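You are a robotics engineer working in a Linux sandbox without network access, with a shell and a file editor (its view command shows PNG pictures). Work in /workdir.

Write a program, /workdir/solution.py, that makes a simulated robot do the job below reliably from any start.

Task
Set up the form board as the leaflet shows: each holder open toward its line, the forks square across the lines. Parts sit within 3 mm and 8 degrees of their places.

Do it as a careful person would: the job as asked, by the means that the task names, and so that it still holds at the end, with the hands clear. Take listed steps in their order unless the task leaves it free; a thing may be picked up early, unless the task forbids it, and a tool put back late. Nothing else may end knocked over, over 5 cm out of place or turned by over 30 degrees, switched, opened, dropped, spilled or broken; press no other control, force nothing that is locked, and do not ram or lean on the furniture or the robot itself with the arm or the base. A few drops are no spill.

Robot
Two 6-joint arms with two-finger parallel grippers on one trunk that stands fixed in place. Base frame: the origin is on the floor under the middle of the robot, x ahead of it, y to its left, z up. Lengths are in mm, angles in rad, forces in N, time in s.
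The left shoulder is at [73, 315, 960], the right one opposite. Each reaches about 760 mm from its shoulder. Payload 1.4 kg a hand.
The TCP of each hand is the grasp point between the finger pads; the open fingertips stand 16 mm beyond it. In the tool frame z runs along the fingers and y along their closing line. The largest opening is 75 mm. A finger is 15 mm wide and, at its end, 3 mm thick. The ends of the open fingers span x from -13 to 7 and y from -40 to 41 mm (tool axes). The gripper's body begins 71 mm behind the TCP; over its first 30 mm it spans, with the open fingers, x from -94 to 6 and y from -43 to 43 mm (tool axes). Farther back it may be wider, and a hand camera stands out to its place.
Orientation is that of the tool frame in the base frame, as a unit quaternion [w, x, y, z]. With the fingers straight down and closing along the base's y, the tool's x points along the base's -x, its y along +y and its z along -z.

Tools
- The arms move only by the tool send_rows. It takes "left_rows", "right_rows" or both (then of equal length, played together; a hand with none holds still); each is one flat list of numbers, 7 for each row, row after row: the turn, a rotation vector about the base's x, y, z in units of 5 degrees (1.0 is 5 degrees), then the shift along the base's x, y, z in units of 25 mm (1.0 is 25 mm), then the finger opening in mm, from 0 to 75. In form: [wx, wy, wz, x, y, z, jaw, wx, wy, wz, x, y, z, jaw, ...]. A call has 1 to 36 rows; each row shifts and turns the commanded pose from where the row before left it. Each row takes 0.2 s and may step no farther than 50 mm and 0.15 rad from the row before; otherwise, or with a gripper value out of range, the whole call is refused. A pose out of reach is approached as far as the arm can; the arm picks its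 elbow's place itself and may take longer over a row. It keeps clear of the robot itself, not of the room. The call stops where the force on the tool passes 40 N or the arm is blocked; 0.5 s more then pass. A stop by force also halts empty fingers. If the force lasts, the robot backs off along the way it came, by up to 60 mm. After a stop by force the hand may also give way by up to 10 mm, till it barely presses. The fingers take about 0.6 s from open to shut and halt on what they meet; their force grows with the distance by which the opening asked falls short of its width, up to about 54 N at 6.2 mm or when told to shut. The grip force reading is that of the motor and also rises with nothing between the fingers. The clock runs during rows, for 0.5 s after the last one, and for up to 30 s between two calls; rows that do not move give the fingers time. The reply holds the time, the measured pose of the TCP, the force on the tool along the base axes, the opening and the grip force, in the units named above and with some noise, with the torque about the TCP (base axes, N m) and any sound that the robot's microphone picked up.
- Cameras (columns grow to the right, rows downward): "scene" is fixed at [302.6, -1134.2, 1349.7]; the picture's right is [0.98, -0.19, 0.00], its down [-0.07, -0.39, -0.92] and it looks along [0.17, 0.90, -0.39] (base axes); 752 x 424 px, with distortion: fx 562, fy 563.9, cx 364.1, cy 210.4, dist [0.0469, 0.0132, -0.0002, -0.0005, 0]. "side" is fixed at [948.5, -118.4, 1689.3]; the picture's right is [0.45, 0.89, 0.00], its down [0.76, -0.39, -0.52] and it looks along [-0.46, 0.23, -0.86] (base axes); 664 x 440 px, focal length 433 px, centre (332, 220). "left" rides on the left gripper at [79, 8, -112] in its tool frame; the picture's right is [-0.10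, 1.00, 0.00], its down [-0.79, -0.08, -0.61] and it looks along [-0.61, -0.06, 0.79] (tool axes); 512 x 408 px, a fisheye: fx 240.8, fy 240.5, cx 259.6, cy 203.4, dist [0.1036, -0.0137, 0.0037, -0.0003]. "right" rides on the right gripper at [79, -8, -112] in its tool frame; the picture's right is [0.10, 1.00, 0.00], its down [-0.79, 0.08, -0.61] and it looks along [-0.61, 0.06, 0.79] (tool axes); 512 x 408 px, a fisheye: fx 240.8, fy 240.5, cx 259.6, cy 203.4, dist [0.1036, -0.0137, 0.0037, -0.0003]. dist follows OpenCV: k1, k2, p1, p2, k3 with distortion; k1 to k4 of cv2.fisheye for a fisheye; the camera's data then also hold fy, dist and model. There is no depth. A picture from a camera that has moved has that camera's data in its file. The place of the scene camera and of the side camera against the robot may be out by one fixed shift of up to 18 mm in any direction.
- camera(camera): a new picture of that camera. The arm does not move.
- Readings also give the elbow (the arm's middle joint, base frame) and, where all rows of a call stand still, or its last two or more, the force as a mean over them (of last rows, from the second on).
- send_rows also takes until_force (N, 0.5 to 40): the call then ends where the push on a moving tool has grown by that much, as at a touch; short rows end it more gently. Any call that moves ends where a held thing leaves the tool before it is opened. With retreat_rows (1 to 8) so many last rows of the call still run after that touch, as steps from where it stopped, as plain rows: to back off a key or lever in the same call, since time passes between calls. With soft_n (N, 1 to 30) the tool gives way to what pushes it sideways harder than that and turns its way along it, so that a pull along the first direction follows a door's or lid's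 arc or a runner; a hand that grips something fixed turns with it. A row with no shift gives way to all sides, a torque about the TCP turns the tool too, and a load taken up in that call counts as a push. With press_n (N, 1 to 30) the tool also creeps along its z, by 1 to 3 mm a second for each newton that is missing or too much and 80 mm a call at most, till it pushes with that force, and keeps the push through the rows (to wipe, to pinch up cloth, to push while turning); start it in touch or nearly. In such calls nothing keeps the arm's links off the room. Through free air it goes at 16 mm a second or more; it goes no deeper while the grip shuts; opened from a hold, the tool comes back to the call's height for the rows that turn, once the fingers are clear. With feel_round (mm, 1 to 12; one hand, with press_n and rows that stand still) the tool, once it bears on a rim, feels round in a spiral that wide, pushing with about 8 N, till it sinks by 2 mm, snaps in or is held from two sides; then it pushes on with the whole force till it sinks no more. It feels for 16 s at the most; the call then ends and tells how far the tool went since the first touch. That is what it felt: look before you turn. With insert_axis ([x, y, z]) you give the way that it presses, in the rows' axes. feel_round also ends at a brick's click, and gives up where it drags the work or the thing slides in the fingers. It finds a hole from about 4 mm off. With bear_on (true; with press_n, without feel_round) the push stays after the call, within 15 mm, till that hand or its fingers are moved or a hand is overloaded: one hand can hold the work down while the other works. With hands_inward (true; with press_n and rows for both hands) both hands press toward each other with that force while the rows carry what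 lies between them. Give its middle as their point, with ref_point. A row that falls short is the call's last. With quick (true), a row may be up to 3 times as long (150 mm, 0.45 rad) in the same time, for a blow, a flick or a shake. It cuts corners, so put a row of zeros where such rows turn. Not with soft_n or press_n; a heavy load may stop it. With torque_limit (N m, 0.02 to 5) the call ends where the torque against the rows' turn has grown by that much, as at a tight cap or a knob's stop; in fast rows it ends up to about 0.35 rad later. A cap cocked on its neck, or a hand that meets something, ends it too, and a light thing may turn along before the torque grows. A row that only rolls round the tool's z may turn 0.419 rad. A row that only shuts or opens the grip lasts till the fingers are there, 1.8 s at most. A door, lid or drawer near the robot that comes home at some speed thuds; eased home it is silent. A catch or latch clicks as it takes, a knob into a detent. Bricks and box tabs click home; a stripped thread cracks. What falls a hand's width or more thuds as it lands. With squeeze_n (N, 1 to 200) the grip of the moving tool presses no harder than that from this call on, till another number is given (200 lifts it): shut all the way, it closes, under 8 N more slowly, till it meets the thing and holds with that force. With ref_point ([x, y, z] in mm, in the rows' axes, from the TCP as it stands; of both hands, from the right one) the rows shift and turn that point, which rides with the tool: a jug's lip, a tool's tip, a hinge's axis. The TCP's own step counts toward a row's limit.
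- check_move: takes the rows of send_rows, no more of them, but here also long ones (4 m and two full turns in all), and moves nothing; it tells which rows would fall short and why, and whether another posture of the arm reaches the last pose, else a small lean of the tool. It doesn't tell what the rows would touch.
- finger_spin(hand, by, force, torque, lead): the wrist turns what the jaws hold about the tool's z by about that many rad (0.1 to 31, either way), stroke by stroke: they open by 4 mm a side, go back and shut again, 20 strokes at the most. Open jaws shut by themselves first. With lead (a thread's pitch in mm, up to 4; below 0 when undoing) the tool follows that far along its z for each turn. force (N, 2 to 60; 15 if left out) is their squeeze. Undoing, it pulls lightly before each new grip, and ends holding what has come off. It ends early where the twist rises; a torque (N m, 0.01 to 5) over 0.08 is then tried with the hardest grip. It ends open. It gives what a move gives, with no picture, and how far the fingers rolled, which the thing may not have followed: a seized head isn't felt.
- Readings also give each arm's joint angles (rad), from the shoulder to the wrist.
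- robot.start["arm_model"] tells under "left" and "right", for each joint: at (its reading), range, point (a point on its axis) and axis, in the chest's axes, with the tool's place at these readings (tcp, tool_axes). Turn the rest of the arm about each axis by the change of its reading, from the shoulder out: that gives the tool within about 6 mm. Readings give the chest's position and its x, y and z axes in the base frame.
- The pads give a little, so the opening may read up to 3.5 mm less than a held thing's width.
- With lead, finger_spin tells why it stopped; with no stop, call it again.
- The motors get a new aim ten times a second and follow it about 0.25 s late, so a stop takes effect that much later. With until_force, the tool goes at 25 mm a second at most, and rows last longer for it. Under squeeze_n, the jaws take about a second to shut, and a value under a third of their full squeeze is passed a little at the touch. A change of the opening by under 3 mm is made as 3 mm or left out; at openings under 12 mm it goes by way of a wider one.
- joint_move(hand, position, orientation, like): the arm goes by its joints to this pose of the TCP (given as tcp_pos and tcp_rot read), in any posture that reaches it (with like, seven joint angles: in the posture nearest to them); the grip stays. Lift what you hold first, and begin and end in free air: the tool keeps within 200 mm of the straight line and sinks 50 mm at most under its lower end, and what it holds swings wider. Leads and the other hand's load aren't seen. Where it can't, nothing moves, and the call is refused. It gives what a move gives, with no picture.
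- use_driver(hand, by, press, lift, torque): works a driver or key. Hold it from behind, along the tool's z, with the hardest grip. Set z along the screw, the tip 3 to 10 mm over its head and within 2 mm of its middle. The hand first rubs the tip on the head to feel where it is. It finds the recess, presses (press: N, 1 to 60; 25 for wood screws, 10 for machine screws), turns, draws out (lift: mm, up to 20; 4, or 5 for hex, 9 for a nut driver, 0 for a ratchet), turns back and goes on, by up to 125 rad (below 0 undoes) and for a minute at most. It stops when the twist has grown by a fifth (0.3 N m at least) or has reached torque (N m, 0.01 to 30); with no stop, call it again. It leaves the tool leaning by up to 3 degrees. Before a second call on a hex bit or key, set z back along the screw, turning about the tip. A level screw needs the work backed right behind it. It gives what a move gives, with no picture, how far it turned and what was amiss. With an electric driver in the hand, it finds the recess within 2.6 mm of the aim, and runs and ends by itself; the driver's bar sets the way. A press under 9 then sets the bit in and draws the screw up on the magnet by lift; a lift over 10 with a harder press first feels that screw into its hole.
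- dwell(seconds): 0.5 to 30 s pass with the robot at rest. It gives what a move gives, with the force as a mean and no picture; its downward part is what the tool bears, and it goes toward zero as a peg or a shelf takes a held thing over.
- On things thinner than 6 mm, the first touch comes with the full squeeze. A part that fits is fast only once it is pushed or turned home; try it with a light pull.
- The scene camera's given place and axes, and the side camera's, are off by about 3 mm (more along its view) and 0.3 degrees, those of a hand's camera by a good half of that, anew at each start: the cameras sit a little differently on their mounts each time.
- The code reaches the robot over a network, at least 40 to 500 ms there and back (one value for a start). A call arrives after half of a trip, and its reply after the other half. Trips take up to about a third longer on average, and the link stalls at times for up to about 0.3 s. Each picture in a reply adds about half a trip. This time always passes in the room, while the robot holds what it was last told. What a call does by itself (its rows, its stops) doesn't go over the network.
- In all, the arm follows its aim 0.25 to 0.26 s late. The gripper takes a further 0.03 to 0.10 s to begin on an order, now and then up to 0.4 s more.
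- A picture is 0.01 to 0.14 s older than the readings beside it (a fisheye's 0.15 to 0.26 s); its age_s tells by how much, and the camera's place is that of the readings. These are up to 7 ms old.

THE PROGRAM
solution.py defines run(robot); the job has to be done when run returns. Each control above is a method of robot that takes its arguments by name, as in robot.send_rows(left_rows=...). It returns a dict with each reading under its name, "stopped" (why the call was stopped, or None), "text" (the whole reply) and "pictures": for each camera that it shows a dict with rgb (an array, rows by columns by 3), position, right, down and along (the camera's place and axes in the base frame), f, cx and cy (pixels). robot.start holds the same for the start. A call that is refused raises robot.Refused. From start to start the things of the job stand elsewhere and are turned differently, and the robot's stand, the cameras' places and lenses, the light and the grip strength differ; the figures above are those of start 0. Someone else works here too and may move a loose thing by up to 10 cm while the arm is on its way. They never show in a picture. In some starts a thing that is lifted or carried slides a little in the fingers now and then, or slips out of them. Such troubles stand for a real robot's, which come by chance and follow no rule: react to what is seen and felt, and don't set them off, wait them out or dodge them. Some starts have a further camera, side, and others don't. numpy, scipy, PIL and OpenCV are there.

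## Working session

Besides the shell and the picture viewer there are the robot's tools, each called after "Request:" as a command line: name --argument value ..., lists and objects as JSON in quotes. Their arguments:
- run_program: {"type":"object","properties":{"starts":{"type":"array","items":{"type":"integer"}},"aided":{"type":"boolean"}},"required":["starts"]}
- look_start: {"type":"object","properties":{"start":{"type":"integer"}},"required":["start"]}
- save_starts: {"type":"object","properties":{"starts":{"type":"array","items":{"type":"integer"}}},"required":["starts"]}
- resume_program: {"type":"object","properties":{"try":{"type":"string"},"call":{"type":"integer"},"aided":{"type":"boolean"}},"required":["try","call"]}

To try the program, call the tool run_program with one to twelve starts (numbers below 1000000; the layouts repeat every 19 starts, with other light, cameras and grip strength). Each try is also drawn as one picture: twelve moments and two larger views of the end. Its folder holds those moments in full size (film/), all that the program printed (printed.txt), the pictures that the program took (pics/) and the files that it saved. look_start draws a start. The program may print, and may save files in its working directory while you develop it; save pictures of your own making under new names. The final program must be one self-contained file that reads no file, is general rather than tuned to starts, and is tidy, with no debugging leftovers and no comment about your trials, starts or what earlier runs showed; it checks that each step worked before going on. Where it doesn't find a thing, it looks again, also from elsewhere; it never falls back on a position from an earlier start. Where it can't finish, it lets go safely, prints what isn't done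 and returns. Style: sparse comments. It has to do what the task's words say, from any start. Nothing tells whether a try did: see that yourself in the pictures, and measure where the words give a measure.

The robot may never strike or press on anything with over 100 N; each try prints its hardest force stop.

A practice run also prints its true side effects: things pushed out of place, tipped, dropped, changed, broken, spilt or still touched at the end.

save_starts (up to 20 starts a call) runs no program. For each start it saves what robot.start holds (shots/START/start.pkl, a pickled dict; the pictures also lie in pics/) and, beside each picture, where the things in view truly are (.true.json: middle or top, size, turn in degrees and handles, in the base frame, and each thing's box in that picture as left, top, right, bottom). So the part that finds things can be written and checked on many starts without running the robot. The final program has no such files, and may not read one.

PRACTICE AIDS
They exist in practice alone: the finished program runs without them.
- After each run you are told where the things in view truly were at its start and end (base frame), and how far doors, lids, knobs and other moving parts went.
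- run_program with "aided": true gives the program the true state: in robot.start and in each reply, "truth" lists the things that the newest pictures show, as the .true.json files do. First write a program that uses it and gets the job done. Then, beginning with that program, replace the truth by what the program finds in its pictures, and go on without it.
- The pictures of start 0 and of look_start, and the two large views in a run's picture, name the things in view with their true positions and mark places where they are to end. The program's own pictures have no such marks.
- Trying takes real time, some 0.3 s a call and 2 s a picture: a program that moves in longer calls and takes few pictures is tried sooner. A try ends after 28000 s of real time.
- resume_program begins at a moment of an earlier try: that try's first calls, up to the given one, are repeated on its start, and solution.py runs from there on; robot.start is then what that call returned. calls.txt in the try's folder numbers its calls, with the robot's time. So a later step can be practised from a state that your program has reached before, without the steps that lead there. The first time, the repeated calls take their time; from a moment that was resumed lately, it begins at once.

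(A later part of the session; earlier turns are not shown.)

```bash
cd /workdir && cat src/30_view.py src/40_arm.py
```

```text
# ---------------------------------------------------------------- pictures

def sample(image, uv):
    uv = np.asarray(uv, np.float32)
    flat = uv.reshape(-1, 2)
    if not len(flat):
        return np.zeros(uv.shape[:-1] + image.shape[2:], image.dtype)
    grid = np.resize(flat, (-(-len(flat) // 1024), 1024, 2))
    out = cv2.remap(image, grid, None, cv2.INTER_LINEAR, borderMode=cv2.BORDER_REPLICATE)
    return out.reshape((-1,) + image.shape[2:])[:len(flat)].reshape(uv.shape[:-1] + image.shape[2:])


def peak(score, steps):
    """Place and height of each row's maximum, between the samples."""
    k = np.clip(score.argmax(1), 1, len(steps) - 2)
    rows = np.arange(len(score))
    a, b, c = score[rows, k - 1], score[rows, k], score[rows, k + 1]
    between = np.clip(0.5 * (a - c) / np.minimum(a - 2 * b + c, -1e-9), -1, 1)
    inner = (b >= a) & (b >= c)
    return steps[k] + between * (steps[1] - steps[0]), np.where(inner, b, -np.inf), k


FAR = 5000
NUDGE = 1e-4
NUDGES = [twist(d * NUDGE) for d in np.eye(6)]
Fix = collections.namedtuple("Fix", "T covariance at A b marks share expected")


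class Lens:
    def __init__(self, picture):
        self.focal = np.array([picture["f"], picture.get("fy", picture["f"])])
        self.centre = np.array([picture["cx"], picture["cy"]])
        self.k = np.asarray(picture["dist"], float)
        self.size = np.array(picture["rgb"].shape[1::-1])
        self.grid = self.rays(np.stack(np.meshgrid(*map(np.arange, self.size)), -1))

    def stretch(self, t):
        t2 = t * t
        return 1 + t2 * (self.k[0] + t2 * (self.k[1] + t2 * (self.k[2] + t2 * self.k[3])))

    def project(self, X):
        r = np.hypot(X[..., 0], X[..., 1]) + 1e-9
        t = np.minimum(np.arctan2(r, X[..., 2]), 1.6)
        return X[..., :2] * (t * self.stretch(t) / r)[..., None] * self.focal + self.centre

    def rays(self, uv):
        xy = (np.asarray(uv, float) - self.centre) / self.focal
        t = d = norm(xy) + 1e-12
        for _ in range(8):
            t = d / self.stretch(t)
        return np.concatenate([xy * (np.sin(t) / d)[..., None], np.cos(t)[..., None]], -1)

    def hand_depth(self, mount, jaw):
        coarse = hand_depth(mount[:3, 3], self.grid[::2, ::2] @ mount[:3, :3].T, jaw)
        return cv2.erode(self.full(np.minimum(coarse, FAR).astype(np.uint16)), np.ones((5, 5)))

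    def full(self, half):
        return np.repeat(np.repeat(half, 2, 0), 2, 1)[:self.size[1], :self.size[0]]

    def inside(self, uv, border=3):
        return (((uv >= border) & (uv <= self.size - 1 - border)).all(-1)
                & (norm((uv - self.centre) / self.focal) < 1.16 - border / self.focal[0]))


class View:
    """A hand picture. T is the camera's pose, mount its pose in the tool frame."""

    def __init__(self, picture, lens, mount, T, jaw):
        self.raw, self.lens, self.mount, self.T, self.jaw = picture["rgb"], lens, mount, T, jaw
        self.hand = lens.hand_depth(mount, jaw)
        rgb = self.rgb
        self.ink = np.log(rgb.min(2) + 8)
        self.white = np.percentile(rgb.mean(2), 97)
        self.spots = self.dark_spots(rgb.mean(2))

    @property
    def rgb(self):
        return cv2.GaussianBlur(self.raw.astype(np.float32), (0, 0), 0.6)

    @property
    def tool(self):
        return self.T @ inv(self.mount)

    def project(self, P, T=None):
        return self.lens.project(carry(inv(self.T if T is None else T), P))

    def rays(self, uv):
        return self.lens.rays(uv) @ self.T[:3, :3].T

    def doubt(self, point):
        """Covariance of the turn about a point, and of its shift, that the doubt in the camera's pose makes."""
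        R = self.T[:3, :3]
        J = np.block([[R, np.zeros((3, 3))], [np.cross(R.T, point - self.T[:3, 3]).T, R]])
        return J @ self.covariance @ J.T

    def hand_at(self, uv):
        at = np.clip(np.rint(uv).astype(int), 0, self.lens.size - 1)
        return self.hand[at[..., 1], at[..., 0]]

    def unhidden(self, P, things=(), T=None):
        """Which points are in the picture and hidden neither by the hand nor by the things."""
        T = self.T if T is None else T
        uv, offset = self.project(P, T), P - T[:3, 3]
        reach, rays = norm(offset), unit(offset)
        seen = self.lens.inside(uv) & (self.hand_at(uv) > reach)
        for model, at in things:
            to = carry(at, model.middle) - T[:3, 3]
            near = seen & (norm(np.cross(rays, to)) < model.radius + 1)
            if near.any():
                seen[near] = depth(model.solids, carry(inv(at), T[:3, 3]), rays[near] @ at[:3, :3]) > reach[near] - 1
        return seen

    @staticmethod
    def dark_spots(gray):
        """Middles of the round dark spots on a light ground."""
        ground = cv2.morphologyEx(gray, cv2.MORPH_CLOSE, cv2.getStructuringElement(cv2.MORPH_ELLIPSE, (27, 27)))
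        dark = (ground - gray) / (ground + 1) * (ground > 0.45 * np.percentile(ground, 90))
        labels, _ = ndimage.label(dark > 0.45)
        spots = [(-99.0, -99.0)]
        for i, where in enumerate(ndimage.find_objects(labels)):
            m = labels[where] == i + 1
            if 3 <= m.sum() <= 400 and max(m.shape) < 3 * min(m.shape) and m.mean() > 0.5:
                y, x = ndimage.center_of_mass(m * (dark[where] - 0.4))
                spots.append((x + where[1].start, y + where[0].start))
        return np.array(spots)

    def match_marks(self, T, reach, things):
        """Pairs board marks with the picture: points, image normals, targets along them, and spreads."""
        holes = HOLE_MARKS[self.unhidden(HOLE_MARKS, things, T)]
        holes = holes[(T[2, 3] - holes[:, 2]) / norm(holes - T[:3, 3]) ** 2 > 1 / 900]
        gap, k = cKDTree(self.spots).query(self.project(holes, T))
        expected = 2 * len(holes)
        holes, spots = holes[gap < reach + 0.5], self.spots[k[gap < reach + 0.5]]
        found = [(holes, np.tile(n, (len(holes), 1)), spots @ n, 0.2 + 45 / norm(holes - T[:3, 3]), np.ones(len(holes)))
                 for n in np.eye(2)]

        seen = self.unhidden(LINE_POINTS, things, T)
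        P, along, width = LINE_POINTS[seen], LINE_ALONG[seen], LINE_WIDTH[seen]
        uv = self.project(P, T)
        tangent = unit(self.project(P + along, T) - uv)
        n = tangent[:, ::-1] * (1, -1)
        wide = width * np.abs(((self.project(P + np.cross(along, UP), T) - uv) * n).sum(1))
        steps = np.arange(-reach - 0.5, reach + 0.6, 0.5)

        def profile(aside):
            at = uv[:, None] + (steps + aside[:, None])[..., None] * n[:, None]
            return np.mean([sample(self.ink, at + s * tangent[:, None]) for s in (-1.5, 0, 1.5)], 0)

        core = np.maximum(wide / 2 - 1, 0.3)
        a, b = profile(-wide / 2 - 2), profile(wide / 2 + 2)
        ridge = (a + b - profile(-core) - profile(core)) / 2
        offset, height, k = peak(ridge - 0.6 * np.abs(a - b), steps)
        paper = np.minimum(a, b)[np.arange(len(k)), k] > np.log(0.45 * self.white)
        good = paper & (height > 0.04 + 0.07 * np.minimum(wide, 3)) & (wide > 0.25) & (wide < 16)
        plain = 0.25 * ((wide > 1.2) & (wide < 16))
        found.append((P[good], n[good], ((uv * n).sum(1) + offset)[good], np.where(width[good] > 1, 0.45, 0.7), plain[good]))
        return [np.concatenate(x) for x in zip(*found)], expected + plain.sum()

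    def register(self, start, covariance, things=(), T=None, widest=None):
        """Fits the camera's pose to the board's marks, given its expected pose and the covariance of that."""
        T = start if T is None else T
        prior = np.linalg.inv(covariance)
        spread = np.sqrt(np.trace(covariance[:3, :3]) + np.trace(covariance[3:, 3:]) / 200 ** 2) * self.lens.focal[0]
        widest = widest or np.clip(2.5 * spread, 3, 10)
        for reach in [r for r in (10, 7, 4.5, 3) if r <= widest] + [2, 2]:
            (P, n, target, sigma, worth), expected = self.match_marks(T, reach, things)
            for _ in range(4):
                uv = self.project(P, T)
                miss = target - (uv * n).sum(1)
                J = np.stack([((self.project(P, T @ d) - uv) * n).sum(1) / NUDGE for d in NUDGES], 1)
                w = 1 / sigma / (1 + (miss / (0.3 * reach)) ** 2)
                A, b, at = J * w[:, None], miss * w, T
                T = T @ twist(np.linalg.solve(A.T @ A + prior, A.T @ b - prior @ untwist(inv(start) @ T)))
        marks = float(worth @ np.exp(-(miss / 1.2) ** 2))
        reduced = np.linalg.qr(np.vstack([np.c_[A, b], np.zeros((7, 7))]), mode="r")[:6]
        return Fix(T, np.linalg.inv(A.T @ A + prior), at, reduced[:, :6], reduced[:, 6], marks, marks / max(expected, 1), expected)

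    def board_white(self):
        P = np.stack(np.meshgrid(np.arange(-140, 141, 7), np.arange(-230, 231, 7), [0.0]), -1).reshape(-1, 3)
        seen = sample(self.rgb, self.project(P[self.unhidden(P)]))
        return np.median(seen[seen.sum(1) >= np.median(seen.sum(1))], 0) if len(seen) > 40 else np.full(3, self.white)

    def board_guesses(self, T, count=8):
        """Camera poses that lay the board's holes on the dark spots; only T's height and tilt need be near."""
        votes = []
        yaws = rot(UP * rad(np.arange(-30, 31, 3.0))[:, None])
        holes = HOLE_MARKS @ np.swapaxes(yaws, 1, 2)
        for ax, ay in itertools.product(rad(np.arange(-8, 9, 2.0)), repeat=2):
            R = rot((ax, ay, 0)) @ T[:3, :3]
            rays = self.lens.rays(self.spots[1:]) @ R.T
            rays = rays[rays[:, 2] < -0.4]
            centres = (rays * T[2, 3] / -rays[:, 2:])[None, :, None, :2] - holes[:, None, :, :2]
            for yaw, found in zip(yaws, centres):
                cell = np.clip(found.reshape(-1, 2) / 6 + 100, 0, 199).astype(int)
                grid = np.bincount(cell @ (200, 1), minlength=200 ** 2).reshape(200, 200).astype(np.float32)
                grid = cv2.GaussianBlur(grid[1:-1, 1:-1], (3, 3), 1.0)
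                best = (np.array(np.unravel_index(grid.argmax(), grid.shape)) - 98.5) * 6
                votes.append((grid.max(), inv(pose(yaw, (*best, 0))) @ pose(R, (0, 0, T[2, 3]))))
        return [v[1] for v in sorted(votes, key=lambda v: -v[0])[:count]]


# ---------------------------------------------------------------- an arm and its calibration

BOARD_GUESS = np.array([460.0, -30, 760])
# joint offsets, sag per N m, play against the last way, play with the load, wind-up, root pose, camera mount
CALIBRATION_MEAN = np.r_[np.zeros(6), np.array([0, 0.6, 0.7, 4.5, 4, 0, -2.6, -0.3, -0.3, -0.7, -0.7, -0.7,
                                                0, 0, 0, 1.7, 1.7, 1.7]) * 1e-3, [-0.08] * 6, np.zeros(12)]
CALIBRATION_SPREAD = np.r_[np.array([15, 15, 15, 45, 45, 45, 0.01, 0.3, 0.5, 2, 2, 2] + [0.6] * 12) * 1e-3, [0.03] * 6,
                           0.008, 0.015, 0.3, 200, 200, 15, [0.003] * 3, [1.7] * 3]
POSE_NOISE = np.array([1.5e-3] * 3 + [0.3] * 3)
PLAY = 0.005
# how far a joint's aim leads it by friction, by friction per N m and per N m of load
LEAD_MEAN = np.array([[4.2, 3.5, 3.5, 6.0, 8.5, 7.8], [0, 1.05, 0.9, 1, 1, 0], [0, -0.3, 0, 0, 0, 0]]) * 1e-3
LEAD_SPREAD = np.repeat([1.5, 0.25, 0.3], 6) * 1e-3
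LEAD_NOISE = np.array([1.5, 3, 2.5, 3, 2, 2.5]) * 1e-3
COMMAND_SPREAD = np.r_[[0.005] * 3, [2.0] * 3, np.zeros(18)]
LINK_BLEND = np.array([np.maximum(1 - np.abs(np.arange(6) - t), 0) for t in np.r_[1:3.1:0.2, 3.5, 4]])
HAND_BALLS = np.array([(0, 0, -20), (-60, 0, -80), (-15, 0, -80), (-44, 0, -125), (70, 0, -120.0)])


class Stopped(Exception):
    pass


class Arm:
    def __init__(self, robot, name):
        self.robot, self.name, self.side = robot, name, SIDE[name]
        self.root_in_base = np.asarray(robot.start["chest position"], float).round() + (60, 300 * self.side, 0)
        self.x, self.covariance = CALIBRATION_MEAN.copy(), np.diag(CALIBRATION_SPREAD ** 2)
        self.root_guess = shift(self.root_in_base - BOARD_GUESS)
        self.fixes, self.whites, self.way, self.q = [], [], np.zeros(6), None
        self.leads, self.lead_covariance = LEAD_MEAN.copy(), np.diag(np.r_[np.zeros(6), LEAD_SPREAD] ** 2)
        self.start_over(robot.start)
        self.jaw, self.partner = min(self.width, 75.0), None
        picture = self.picture(robot.start)
        self.lens = Lens(picture)
        self.given_mount = inv(self.sent) @ self.given_camera(picture)
        self.open_view = cv2.erode(self.lens.hand_depth(self.given_mount, 75), np.ones((25, 25))) > 1e3

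    def picture(self, reply=None):
        if reply is None or self.name not in reply["pictures"]:
            reply = self.robot.camera(camera=self.name)
        return reply["pictures"][self.name]

    def given_camera(self, picture):
        R = Rotation.from_matrix(np.array([picture[k] for k in ("right", "down", "along")]).T).as_matrix()
        return pose(R, picture["position"] - self.root_in_base)

    def read(self, reply):
        q = np.delete(np.asarray(reply[self.name + "_joint angles"], float), 2)
        if self.q is not None:
            self.way = np.clip(self.way + 2 * (q - self.q) / PLAY, -1, 1)
        self.q, self.width = q, reply[self.name + "_gripper_width"]
        self.force = np.asarray(reply[self.name + "_contact_force"], float)  #dev

    def start_over(self, reply):
        """At the start and after a stop, the robot's commanded pose is the measured one."""
        self.read(reply)
        self.aim, self.sent = self.q.copy(), forward(self.side, self.q)[0]
        self.lead_covariance[:6] = self.lead_covariance[:, :6] = 0
        self.lead_covariance += np.diag(COMMAND_SPREAD ** 2)

    # ---- where the hand truly is

    def joint_error(self, x, torque, way=0, lag=0):
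        return (x[..., :6] + x[..., 6:12] * torque + x[..., 12:18] * way + x[..., 18:24] * np.tanh(torque / 0.05)
                + x[..., 24:30] * lag)

    def root(self, x):
        return self.root_guess @ twist(x[..., 30:36])

    def mount(self, x):
        return self.given_mount @ twist(x[..., 36:42])

    def tool_at(self, x, q, torque, way, lag):
        return self.root(x) @ forward(self.side, q + self.joint_error(x, torque, way, lag))[0]

    @property
    def state(self):
        return self.q, gravity_torque(self.side, self.q), self.way.copy(), self.aim - self.q

    @property
    def tool(self):
        return self.tool_at(self.x, *self.state)

    def links(self, q):
        """Tool poses and points along the arm, in the board's frame, for joint readings q."""
        tool, joints, axes = forward(self.side, q + self.joint_error(self.x, gravity_torque(self.side, q)))
        wrist_motor = joints[..., 4:5, :] + 50 * self.side * axes[..., 4:5, :]
        points = np.concatenate([LINK_BLEND @ joints, wrist_motor], -2)
        return self.root(self.x) @ tool, carry(self.root(self.x), points)

    def bulk(self, q):
        """Middles of balls of about 50 mm radius that cover the arm and its hand."""
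        tool, points = self.links(q)
        return np.concatenate([points, carry(tool, HAND_BALLS)], -2)

    def solve(self, T, rough=False):
        """The joint readings at which the tool truly is at T."""
        q = inverse(self.side, inv(self.root(self.x)) @ T) - self.x[:6]
        return q if rough else q + self.x[:6] - self.joint_error(self.x, gravity_torque(self.side, q))

    def cameras(self, states):
        """Camera poses for the states, under the calibration and under each of its nudges."""
        x = (self.x + np.vstack([np.zeros(len(self.x)), np.diag(CALIBRATION_SPREAD * NUDGE)]))[:, None]
        return self.tool_at(x, *map(np.array, zip(*states))) @ self.mount(x)

    def expected_camera(self, state):
        cameras = self.cameras([state])[:, 0]
        J = untwist(inv(cameras[0]) @ cameras[1:]).T / NUDGE / CALIBRATION_SPREAD
        return cameras[0], J @ self.covariance @ J.T + np.diag((1.5 * POSE_NOISE) ** 2)

    def adopt(self, other):
        """Takes the board's place from the other arm as a first guess."""
        self.root_guess = other.root(other.x) @ shift(self.root_in_base - other.root_in_base)

    def calibrate(self, rounds=2):
        states, fixes = zip(*self.fixes)
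        noise = np.ones((len(fixes), 1, 1)) * POSE_NOISE
        noise[-1] *= 0.5
        A, b, at = (np.array([getattr(f, k) for f in fixes]) for k in ("A", "b", "at"))
        whiten = np.linalg.inv(np.linalg.cholesky(np.eye(6) + A * noise ** 2 @ np.swapaxes(A, 1, 2)))
        for k in range(rounds):
            miss = (whiten @ (A @ untwist(inv(at) @ self.cameras(states))[..., None] - b[..., None]))[..., 0]
            w = 1 / np.sqrt(1 + (miss[0] ** 2).sum(-1, keepdims=True) / 20) if k else 1.0
            J, r = ((miss[1:] - miss[0]) * w).reshape(len(self.x), -1).T / NUDGE, (miss[0] * w).ravel()
            covariance = np.linalg.inv(J.T @ J + np.eye(len(self.x)))
            pull = J.T @ r + (self.x - CALIBRATION_MEAN) / CALIBRATION_SPREAD
            self.x = self.x - covariance @ pull * CALIBRATION_SPREAD
        self.covariance = covariance * np.outer(CALIBRATION_SPREAD, CALIBRATION_SPREAD)

    def look(self, things=(), held=None, reply=None):
        """Takes a picture, places it by the board's marks and improves the calibration with it."""
        state = self.state
        T, covariance = self.expected_camera(state)
        view = View(self.picture(reply), self.lens, self.mount(self.x), T, self.width)
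        things = list(things) + ([(held[0], view.tool @ held[1])] if held else [])
        unsure = np.sqrt(np.trace(covariance[:3, :3])) > 0.015
        fix = view.register(T, covariance, things)
        if fix.share < 0.6 and (unsure or fix.expected > 20):
            others = [view.register(T, covariance * 9, things, guess, 7) for guess in view.board_guesses(T)]
            fix = max([fix] + [f for f in others if f.marks > 14 and f.share > 0.55], key=lambda f: f.marks)
        view.placed = fix.share > 0.5 and fix.marks > (30 if unsure else 3)
        view.sure, view.arm, view.state, view.covariance = view.placed or not unsure, self, state, covariance
        if view.placed:
            view.T, view.covariance = fix.T, fix.covariance
            if fix.marks > 25:
                self.whites.append(view.board_white())
            self.fixes.append((state, fix))
            self.calibrate(6 if unsure else 2)
            view.mount = self.mount(self.x)
        return view

    def replace(self, view, things):
        """Places an earlier picture anew, with the calibration as it is now."""
        view.T, view.covariance = self.expected_camera(view.state)
        fix = view.register(view.T, view.covariance, things)
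        if fix.share > 0.5 and fix.marks > 3:
            view.T, view.covariance = fix.T, fix.covariance

    # ---- moving

    def lead_terms(self, q, way):
        torque = gravity_torque(self.side, q)
        return np.stack(np.broadcast_arrays(way, way * np.abs(torque), torque), -2)

    def lead(self, q, way):
        return (self.lead_terms(q, way) * self.leads).sum(-2)

    def learn_lead(self, way):
        """Learns the friction, and how far the robot's commanded pose has drifted from the one reckoned here."""
        tool, points, axes = forward(self.side, self.aim)
        drift = np.linalg.pinv(np.c_[axes @ tool[:3, :3], np.cross(axes, tool[:3, 3] - points)].T)
        A = np.hstack([drift] + [np.diag(term) for term in self.lead_terms(self.q, way)])[way != 0]
        miss = (self.aim - self.q - self.lead(self.q, way))[way != 0]
        P = self.lead_covariance + np.diag((0.04 * COMMAND_SPREAD) ** 2)
        expected = A @ P @ A.T + np.diag(LEAD_NOISE[way != 0] ** 2)
        gain = P @ A.T @ np.linalg.inv(expected * np.maximum(np.diag(miss ** 2 / np.diag(expected) / 4), 1))
        step, self.lead_covariance = gain @ miss, P - gain @ A @ P
        self.leads += step[6:].reshape(3, 6)
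        self.aim = self.aim - drift @ step[:6]
        self.sent = pose(self.sent[:3, :3] @ rot(-step[:3]), self.sent[:3, 3] - step[3:6])

    def send(self, aims, jaw=None):
        """Sends joint aims as rows, one each 0.2 s, in steps that rounding does not change."""
        self.jaw = self.jaw if jaw is None else float(np.clip(jaw, 0, 75))
        rows = []
        for T in forward(self.side, np.asarray(aims))[0]:
            w, d = rotvec(T[:3, :3] @ self.sent[:3, :3].T), T[:3, 3] - self.sent[:3, 3]
            n = int(max(norm(w) / 0.148, norm(d) / 49)) + 1
            w, d = (w / n / rad(5)).round(3), (d / n).round(1)
            rows += [[*w, *(d / 25), self.jaw]] * n
            self.sent = pose(rot(n * w * rad(5)) @ self.sent[:3, :3], self.sent[:3, 3] + n * d)
        self.aim = aims[-1]
        for i in range(0, len(rows), 36):
            reply = self.robot.send_rows(**{self.name + "_rows": np.ravel(rows[i:i + 36]).tolist()})
            if reply["stopped"]:
                self.start_over(reply)
                self.partner.start_over(reply)
                raise Stopped(reply["stopped"])
            self.read(reply)

    def follow(self, path, jaw=None, free=True):
        """Takes the joints along a path of readings, leading each one by its friction."""
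        steps = np.diff(np.vstack([self.q, path]), axis=0)
        middle = self.lead(self.q, 0.0)
        ways = [np.clip((self.aim - self.q - middle) / (self.lead(self.q, 1.0) - middle), -1, 1)]
        for step in steps:
            ways.append(np.clip(np.where(ways[-1] * step > 0, ways[-1], 0) + step / 0.0015, -1, 1))
        aims = list(path + self.lead(path, np.array(ways[1:])))
        self.send(aims + aims[-1:], jaw)
        last = steps[-4:].sum(0)
        self.way = np.where(np.abs(last) > PLAY, np.sign(last), self.way)
        if free:
            self.learn_lead(np.where((np.abs(last) > 0.012) & (ways[-1] == np.sign(last)), ways[-1], 0))

    def settle(self, T, point=(0, 0, 0), within=0.8, tries=3):
        """Nudges the joints till a point of the tool is where it would be at pose T."""
        for _ in range(tries):
            miss = carry(self.tool, point) - carry(T, point)
            if norm(miss * (1, 1, 0.6)) < within:
                break
            goal = self.solve(T) - self.joint_error(self.x, 0, self.way) + self.x[:6]
            way = np.sign(goal - self.q) * (np.abs(goal - self.q) > np.array([1.2, 1.2, 1.5, 2.5, 2.5, 6]) * 1e-3)
            still = (self.aim + self.q + self.lead(self.q, 0.0)) / 2
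            self.send([np.where(way, goal + self.lead(goal, 0.9 * way), still)] * 2)
        return norm(carry(self.tool, point) - carry(T, point))

    def grip(self, jaw):
        """Moves the fingers alone, with the joints' aims eased so that the hand stays."""
        self.send([(self.aim + self.q + self.lead(self.q, 0.0)) / 2] * 5, jaw)

    def paced(self, path, speed):
        """Resamples a dense joint path into rows that start and end softly; speed in mm/s."""
        tools = forward(self.side, path)[0]
        steps = np.maximum(norm(np.diff(tools[:, :3, 3], axis=0)), 330 * norm(untwist(inv(tools[:-1]) @ tools[1:])[:, :3]))
        s = np.r_[0, np.cumsum(steps + 1e-6)]
        ramp = np.minimum(0.2 * speed, 2.0 * 1.7 ** np.arange(200))
        n = 1
        while True:
            pace = np.minimum(np.minimum(0.2 * speed, 3 * ramp[:n]), ramp[:n][::-1])
            if pace.sum() >= s[-1] or n == len(ramp):
                break
            n += 1
        return np.stack([np.interp(np.cumsum(pace) * s[-1] / pace.sum(), s, q) for q in path.T], 1)

    def travel(self, stops, speed=230, **options):
        """Goes through joint postures."""
        stops = [self.q] + list(stops)
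        dense = np.vstack([np.linspace(a, b, 30) for a, b in zip(stops[:-1], stops[1:])])
        self.follow(self.paced(dense, speed), **options)

    def glide(self, *poses, speed=80, **options):
        """Goes straight through tool poses."""
        poses = [self.links(self.q)[0]] + list(poses)
        dense = self.solve(np.array([blend(a, b, t) for a, b in zip(poses[:-1], poses[1:]) for t in np.linspace(0, 1, 12)]))
        dense = dense[np.isfinite(dense).all(1)]
        self.follow(self.paced(np.vstack([self.q, np.clip(dense, Q_LOW + 0.02, Q_HIGH - 0.02)]), speed), **options)

    def wiggle(self, poses, radii, rows=8):
        """Goes through tool poses, one for each level circle that it runs on the way."""
        t = np.arange(1, rows * (len(poses) - 1) + 1) / rows
        circle = np.interp(t, np.arange(len(radii)), radii)[:, None] * np.c_[np.cos(2 * PI * t), np.sin(2 * PI * t), 0 * t]
        along = [blend(poses[k], poses[k + 1], s - k) for s, k in zip(t, np.ceil(t - 1e-9).astype(int) - 1)]
        self.follow(self.solve(shift(circle) @ np.array(along)), free=False)
```

```bash
cd /workdir && cat src/45_ground.py src/50_finding.py
```

```text
# ---------------------------------------------------------------- room to move

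class Ground:
    """A height map of solids and parts, widened in steps so that it tells how much room a point has."""
    LOW, CELL, SHAPE = np.array([-420.0, -760]), 1.5, np.array([620, 1014])
    STEPS = np.array([0, 1, 2, 3, 5, 8, 12, 17])
    LINK_ROOM = 45.0

    def __init__(self, things, base=None):
        self.height = np.full(self.SHAPE, -200, np.float32) if base is None else base.height.copy()
        down, high = unit((1e-6, 2e-6, -1)), 400.0
        for solids, T in things:
            corners = carry(T, np.vstack([s.vertices for s in solids]))
            (i0, j0), (i1, j1) = self.cell(corners.min(0)), self.cell(corners.max(0)) + 1
            P = np.full((i1 - i0, j1 - j0, 3), high)
            P[..., :2] = self.LOW + self.CELL * np.moveaxis(np.mgrid[i0:i1, j0:j1], 0, -1)
            top = high - depth(solids, carry(inv(T), P), down @ T[:3, :3])
            self.height[i0:i1, j0:j1] = np.maximum(self.height[i0:i1, j0:j1], top)

    def cell(self, P):
        return np.clip((P[..., :2] - self.LOW) / self.CELL + 0.5, 0, self.SHAPE - 1).astype(np.int32)

    def index(self, P):
        cell = self.cell(P)
        return cell[..., 0] * self.SHAPE[1] + cell[..., 1]

    def widened(self):
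        maps = [self.height]
        for r in list(np.diff(self.STEPS)) + [int(self.LINK_ROOM / self.CELL) - self.STEPS[-1]]:
            x, y = np.mgrid[-r:r + 1, -r:r + 1]
            maps.append(cv2.dilate(maps[-1], (np.hypot(x, y) < r + 0.45).astype(np.uint8)))
        return np.stack(maps[:-1], -1).reshape(-1, len(self.STEPS)), maps[-2].ravel(), maps[-1].ravel()

    def top(self, P):
        return self.height.ravel()[self.index(P)]

    def room(self, P):
        """About how far each point is from everything, up to 25 mm."""
        tops, widest, _ = self.widened
        k, z, reach = self.index(P), P[..., 2], self.STEPS * self.CELL
        room = np.full(z.shape, reach[-1])
        near = z - widest[k] < reach[-1]
        room[near] = np.minimum(z[near, None] - tops[k[near]], reach).max(1)
        return room

    def link_room(self, P):
        return P[..., 2] - self.widened[2][self.index(P)] - self.LINK_ROOM + 10

    def in_sight(self, P, rays):
        """Whether the ways from the points along the rays are open."""
        ways = [P + rays * d for d in (10, 20, 32, 48, 70, 100, 140, 190)]
        return np.all([W[..., 2] > self.top(W) for W in ways], axis=0)

# ---------------------------------------------------------------- what the pixels speak for

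HUES = {"red": (1, 9), "orange": (23, 8), "yellow": (51, 10), "green": (127, 14), "blue": (230, 16)}


def ramp(x, a, b):
    return np.clip((x - a) / (b - a), 0, 1)


def disc(r):
    return cv2.getStructuringElement(cv2.MORPH_ELLIPSE, (2 * r + 1, 2 * r + 1))


def shrunk(mask, r):
    return cv2.erode(mask.astype(np.uint8), disc(r)) > 0


class Evidence:
    """Per pixel, from -100 to 100, how much it speaks for each colour being there instead of the bare station."""

    def __init__(self, view, solids, balls):
        lens, eye = view.lens, view.T[:3, 3].astype(np.float32)
        rays = (lens.grid[::2, ::2] @ view.T[:3, :3].T).astype(np.float32)
        hits = np.array([s.hit(eye, rays) for s in solids])
        far = np.minimum(hits.min(0), FAR)
        tag = np.where(far < FAR, np.array([s.tag for s in solids])[hits.argmin(0)], "")
        for ball in balls - eye:
            covered = (rays @ ball > np.sqrt(max(ball @ ball - 65 ** 2, 1))) & (far > norm(ball))
            far[covered], tag[covered] = norm(ball), "arm"
        P = eye + rays * far[..., None]
        slack = int(np.clip(1.5 + 1.5 * np.sqrt(np.trace(view.doubt(carry(view.T, 250 * UP))[3:, 3:])), 2, 6))
        inside = lens.inside(np.stack(np.meshgrid(*map(np.arange, lens.size)), -1))
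        free = inside & (view.hand == FAR)
        bench = lens.full((tag == "bench") & (P[..., 2] > TABLE - 1) & (np.abs(P[..., :2] - (120, 0)) < (320, 675)).all(-1))
        top = ((tag == "board") | (tag == "rack")) & (P[..., 2] > -0.1)
        ink = sample(INK, (P[..., :2] + INK_ORIGIN)[..., ::-1]) < slack * far / lens.focal[0]
        self.bench, top = shrunk(bench & free, slack), shrunk(lens.full(top) & free, slack)
        self.plain = top & ~lens.full(ink)
        self.open = lens.full(np.isin(tag, ("bench", "board", "rack", ""))) & free
        self.front = np.where(inside, np.minimum(lens.full(far), view.hand), 0).astype(np.uint16)

        whites = view.arm.whites or [np.full(3, view.white)]
        hue, saturation, value = cv2.split(cv2.cvtColor(view.rgb / np.median(whites, 0).astype(np.float32), cv2.COLOR_RGB2HSV))
        lit, strong = ramp(value, 0.03, 0.09), ramp(saturation, 0.44, 0.6)
        member = {c: strong * ramp(np.abs((hue - h + 180) % 360 - 180), w + 6, w) for c, (h, w) in HUES.items()}
        maps = {c: lit * (2 * m - 1) for c, m in member.items()}
        maps["mat"] = ramp(saturation, 0.14, 0.24) * ramp(np.abs(hue - 162), 28, 18) * lit
        neutral = np.maximum(ramp(saturation, 0.25, 0.13), ramp(saturation * value, 0.05, 0.025))
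        shade = 1 - value / (cv2.morphologyEx(value, cv2.MORPH_CLOSE, np.ones((17, 17))) + 0.01)
        wide_shade = 1 - value / (cv2.morphologyEx(value, cv2.MORPH_CLOSE, np.ones((49, 49))) + 0.01)

        def against_ground(could_be, on_top, on_ink=0.0):
            sure = np.where(self.bench, 1, np.where(self.plain, on_top, on_ink * top))
            return could_be * (1 + sure) - 1

        maps["white"] = against_ground(neutral * ramp(value, 0.14, 0.3), 0.9 * ramp(wide_shade, 0.07, 0.2) - 0.2)
        maps["black"] = against_ground(neutral * ramp(value, 0.38, 0.24), 1, 0.6)
        maps["steel"] = against_ground(np.maximum(neutral * (0.7 + 0.3 * ramp(value, 0.1, 0.2)), 0.6 * ramp(value, 0.25, 0.15)),
                                       1.7 * ramp(shade, 0.08, 0.26) - 0.7)
        maps["bore"] = 2 * ramp(shade, 0.15, 0.45) * ramp(value, 0.6, 0.4) - 1
        self.maps = {c: (100 * m).astype(np.int8) for c, m in maps.items()}

    def cover(self, view, model, T):
        """Leaves out what a held part hides."""
        hidden = np.zeros(self.front.shape, np.uint8)
        cv2.fillConvexPoly(hidden, cv2.convexHull(view.project(carry(T, model.hull)).astype(np.int32)), 1)
        hidden = ~shrunk(hidden == 0, 6)
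        self.front[hidden], self.open[hidden] = 0, False


class Patch:
    """A straightened cut-out of a picture round a point, on which poses of one part are scored."""

    def __init__(self, view, centre, radius, colour, things):
        self.view, self.colour, self.model = view, colour, MODELS[colour]
        self.eye, evidence = view.T[:3, 3], view.evidence
        to = centre - self.eye
        self.frame = pose(align(view.T[:3, 2], unit(to)) @ view.T[:3, :3], self.eye)
        self.focal = min(1.1 * view.lens.focal[0], 1.3 * norm(to))
        self.half = int(self.focal * radius / norm(to)) + 2
        xy = np.moveaxis(np.mgrid[-self.half:self.half + 1, -self.half:self.half + 1][::-1], 0, -1) / self.focal
        local = unit(np.dstack([xy, np.ones(xy.shape[:2])]))
        rays = local @ self.frame[:3, :3].T
        uv = view.lens.project(rays @ view.T[:3, :3]).astype(np.float32)

        def cut(image, how=cv2.INTER_LINEAR):
            return cv2.remap(image.astype(np.float32), uv, None, how)

        front, taken = cut(evidence.front, cv2.INTER_NEAREST), np.zeros(xy.shape[:2], bool)
        for model, T in things:
            near = norm(np.cross(rays, carry(T, model.middle) - self.eye)) < model.radius
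            if near.any():
                there = depth(model.solids, carry(inv(T), self.eye), rays[near] @ T[:3, :3])
                front[near] = np.minimum(front[near], there)
                taken[near] |= np.isfinite(there) & (model is self.model or colour in ("white", "black"))
        front[[0, -1]] = front[:, [0, -1]] = 0
        self.front = (cv2.erode(front, np.ones((2, 2))) * local[..., 2] + 2.5).astype(np.float32).ravel()
        taken = ~shrunk(~taken, 2)
        maps = np.array([cut(evidence.maps[c]) / 100 for c in (colour, "steel", "bore")])
        maps = np.where(taken, np.minimum(maps, 0), maps)

        self.image = view.rgb
        image = np.log(cut(self.image) + 40)
        gx, gy = (cv2.Sobel(image, cv2.CV_32F, *d) / 8 for d in ((1, 0), (0, 1)))
        field = np.dstack([(gy * gy - gx * gx).mean(2), -2 * (gx * gy).mean(2)])
        size = np.sqrt(norm(field)) + 1e-6
        weight = ramp(size, 0.006, 0.04) * (size / cv2.dilate(size, np.ones((3, 3)))) ** 1.5
        own = np.maximum(cut(evidence.bench | evidence.plain), ramp(cv2.dilate(maps[0], disc(2)), 0, 0.6))
        if colour in HUES:
            own = np.maximum(ramp(cv2.dilate(maps[0], disc(2)), 0, 0.6), 0.5 * own)
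        field *= (weight * (0.3 + 0.7 * own) * ~taken / size ** 2)[..., None]
        self.maps = [np.ravel([cv2.GaussianBlur(m, (0, 0), s) for m in maps]) for s in (0.5, 1.3)]
        self.fields = [(cv2.GaussianBlur(field, (0, 0), s) * gain).reshape(-1, 2) for s, gain in ((0.7, 1.2), (1.8, 1.7))]
        self.worth = min((240 / norm(to)) ** 2, 1.3)

    def measure(self, T, coarse=0):
        """Per pose: the evidence inside the outline, that of the edges, and how much of the part is in sight."""
        t, side = self.model.templates, 2 * self.half + 1
        M = (inv(self.frame) @ T).astype(np.float32)
        R, p = np.swapaxes(M[:, :3, :3], 1, 2), M[:, None, :3, 3]
        k = (-(R @ (M[:, :3, :3] @ self.model.middle + M[:, :3, 3])[..., None])[..., 0] @ SIGHTS.T).argmax(1)

        def place(P):
            X = P @ R + p
            xy = X[..., :2] / np.maximum(X[..., 2:], 1)
            at = np.clip(xy * np.float32(self.focal) + np.float32(self.half + 0.5), 0, side - 1).astype(np.int32)
            index = at[..., 1] * side + at[..., 0]
            return xy, index, X[..., 2] < self.front[index]

        _, index, seen = place(t.spots[k])
        area = t.areas[k] * seen
        inside = (area * self.maps[coarse][index + t.tags[k] * side * side]).sum(1)
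        xy, index, seen = place(t.points[k])
        along = t.along[k] @ R
        dx, dy = (along[..., i] - along[..., 2] * xy[..., i] for i in (0, 1))
        length, field = np.hypot(dx, dy) + 1e-9, self.fields[coarse][index]
        match = np.maximum((field[..., 0] * (dx * dx - dy * dy) + field[..., 1] * 2 * dx * dy) / length, 0)
        edges = ((match - 0.2 * length) * seen * t.weights[k]).sum(1)
        return inside * self.model.boost, edges * self.model.boost, area.sum(1) / t.areas[k].sum(1)


def match(patches, T, coarse=0):
    total = sum(p.worth * (inside + 0.6 * edges) for p in patches for inside, edges, _ in [p.measure(T, coarse)])
    return total / sum(p.worth for p in patches)


# ---------------------------------------------------------------- fitting a part's pose

def support_gap(model, T, solids):
    """How far the part is above what could bear it; below zero it is sunk in."""
    P = carry(T, model.few_points)
    gap = distance(solids, P)
    sunk = (gap < 0) & (P[..., 2] > -17) & (model.few_points[:, 2] < -0.5)
    if sunk.any():
        gap[sunk] = np.maximum(gap[sunk], 6 - HOLES.query(P[sunk][:, :2], distance_upper_bound=20)[0])
    return gap.min(-1)


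def moved_about(T, centre, step):
    """Poses turned about a point of theirs and shifted, both in the outer frame's axes."""
    R, at = rot(step[..., :3]) @ T[..., :3, :3], carry(T, centre) + step[..., 3:]
    return pose(R, at - R @ centre)


def climb(score, T, centre, spread, random, counts, coarse_rounds, brood=14):
    """Improves the best poses by shrinking random steps; score takes poses and whether the search is still coarse."""
    value = score(T, 1)
    for k, count in enumerate(counts):
        T = T[np.argsort(-value)[:count]]
        steps = random.normal(size=(len(T), brood + 2 * k, 6)) * spread * 0.75 ** k
        steps *= random.random(steps.shape) < 0.6
        steps[:, 0] = 0
        tried = moved_about(T[:, None], centre, steps)
        values = score(tried.reshape(-1, 4, 4), int(k < coarse_rounds)).reshape(len(T), -1)
        T, value = tried[np.arange(len(T)), values.argmax(1)], values.max(1)
    order = np.argsort(-value)
    return T[order], value[order]


def distinct(model, T, count):
    kept = [0]
    for k in range(1, len(T)):
        if len(kept) < count and model.apart(T[kept], T[k])[1].min() > 0.45:
            kept.append(k)
    return kept


def edge_pulls(patch, T, reach):
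    """Least-squares rows that pull the part's edges onto the picture's, for a step as in moved_about."""
    view, model = patch.view, patch.model
    edge = model.outline(carry(inv(T), patch.eye))
    X = carry(inv(patch.frame) @ T, edge.points)
    at = np.clip(X[:, :2] / X[:, 2:] * patch.focal + patch.half + 0.5, 0, 2 * patch.half).astype(int)
    seen = X[:, 2] < patch.front[at @ (1, 2 * patch.half + 1)] - 1
    W, along = carry(T, edge.points[seen]), edge.along[seen] @ T[:3, :3].T
    uv = view.project(W)
    tangent = view.project(W + along) - uv
    n = unit(tangent)[:, ::-1] * (1, -1)
    steps = np.arange(-reach - 1, reach + 1.1, 0.5)
    profile = sample(patch.image, uv[:, None] + steps[:, None] * n[:, None])
    slope = norm(profile[:, 2:] - profile[:, :-2])
    offset, height, _ = peak(slope * np.exp(-0.3 * (steps[1:-1] / reach) ** 2), steps[1:-1])
    good = height > 4
    weight = (ramp(height, 2, 14) * np.sqrt(np.minimum(norm(tangent) / 4, 1)) * (0.6 + 0.4 * edge.rim[seen]))[good]
    W, uv, n, offset = W[good], uv[good], n[good], offset[good]
    slopes = np.stack([((view.project(W + 0.01 * d) - uv) * n).sum(1) / 0.01 for d in np.eye(3)], 1)
    rows = np.c_[np.cross(W - carry(T, model.centre), slopes), slopes, offset]
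    return rows * (weight / 0.6 / (1 + (offset / (0.5 * reach)) ** 2))[:, None]


def polish(patches, T, prior, pulls=None):
    """Fits the edges to below a pixel. prior is the covariance of T; pulls gives further rows for a pose."""
    model, start, root = patches[0].model, T, np.linalg.inv(np.linalg.cholesky(prior))
    for reach in (2.5, 2, 2, 1.5, 1.5):
        gone = np.r_[rotvec(T[:3, :3] @ start[:3, :3].T), carry(T, model.centre) - carry(start, model.centre)]
        rows = [np.c_[root, -root @ gone]] + ([pulls(T)] if pulls else [])
        for patch in patches:
            reduced = np.linalg.qr(np.vstack([edge_pulls(patch, T, reach), np.zeros((7, 7))]), mode="r")[:6]
            centre = carry(T, model.centre)
            sight = np.r_[0, 0, 0, unit(centre - patch.eye)] * 0.012 * norm(centre - patch.eye)
            noise = np.diag([1e-4] * 3 + [0.02] * 3) + np.outer(sight, sight)
            if patch is not patches[-1]:
                noise += patch.view.doubt(centre) + patches[-1].view.doubt(centre)
            rows.append(np.linalg.solve(np.linalg.cholesky(np.eye(6) + reduced[:, :6] @ noise @ reduced[:, :6].T), reduced))
        A = np.vstack(rows)
        covariance = np.linalg.inv(A[:, :6].T @ A[:, :6])
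        T = moved_about(T, model.centre, covariance @ A[:, :6].T @ A[:, 6])
    return T, covariance


def hole_of(model, T):
    """The pose in which the part would sit if its pins are in holes now, else None."""
    tips = carry(T, model.pins - PIN_LENGTH * UP)
    gap, k = HOLES.query(tips[:, :2])
    if gap.max() > 5 or tips[:, 2].max() > -5 or T[2, 2] < 0.95 or len(set(k)) < len(k):
        return None
    holes = HOLE_MARKS[k] * (1, 1, 0)
    way = holes[1] - holes[0] if len(k) > 1 else T[:3, 0]
    return pose(rot(UP * np.arctan2(way[1], way[0])), holes.mean(0))


def resting_pulls(model, solids):
    """Rows for polish that keep a part on what bears it, or in its holes."""
    def pulls(T):
        seat, lever = hole_of(model, T), T[:3, 3] - carry(T, model.centre)
        rows, lean = [], np.cross(T[:3, 2], UP)
        if seat is not None:
            rows += [np.r_[np.cross(lever, d), d, d @ (seat - T)[:3, 3]] / s for d, s in zip(np.eye(3), (0.5, 0.5, 3))]
        else:
            gap = support_gap(model, T, solids)
            rows.append(np.r_[0, 0, 0, UP, -gap] / (0.7 + 0.25 * gap ** 2))
        if seat is not None or T[2, 2] > np.cos(0.14):
            spread = 0.008 if seat is not None else 0.006 + 2 * lean @ lean
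            rows += [np.r_[d, 0, 0, 0, d @ lean] / spread for d in np.eye(3)[:2]]
        return np.array(rows)
    return pulls


def seeds_near(model, centre, random, count=1500):
    R = Rotation.random(count, random_state=random).as_matrix()
    R[::5] = rot(UP * random.uniform(0, 2 * PI, (len(R[::5]), 1)))
    scatter = {"post": 7, "fork": 4}.get(model.kind, 4)
    seeds = [pose(R, centre + random.normal(size=(count, 3)) * scatter - R @ model.centre)]
    if len(model.pins) == 1:
        yaws = rot(UP * np.arange(0, PI, 0.15 if model.symmetry else 9)[:, None])
        seeds += [pose(yaws, (*HOLES.data[k], 0)) for k in HOLES.query_ball_point(centre[:2], 25)]
    return np.concatenate(seeds + [T[None] for _, T in PLACES if norm(T[:2, 3] - centre[:2]) < 25])


def blobs(view, colour):
    """Rays through the middles of the patches of a colour, and how far the station lies behind them."""
    e = view.evidence
    mask = cv2.morphologyEx(((e.maps[colour] > 25) & e.open).astype(np.uint8), cv2.MORPH_CLOSE, disc(1))
    count, labels, _, middles = cv2.connectedComponentsWithStats(cv2.morphologyEx(mask, cv2.MORPH_OPEN, disc(1)))
    pixels = np.bincount(labels[e.maps[colour] > 62], minlength=count)
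    rays, eye = view.rays(middles[1:]), view.T[:3, 3]
    reach = eye[2] / np.maximum(-rays[:, 2], 1e-3)
    area = pixels[1:] * (reach / view.lens.focal[0]) ** 2
    keep = (reach < 520) & (area > (50 if colour == "black" else 110)) & (area < 9000)
    return rays[keep], reach[keep]
```

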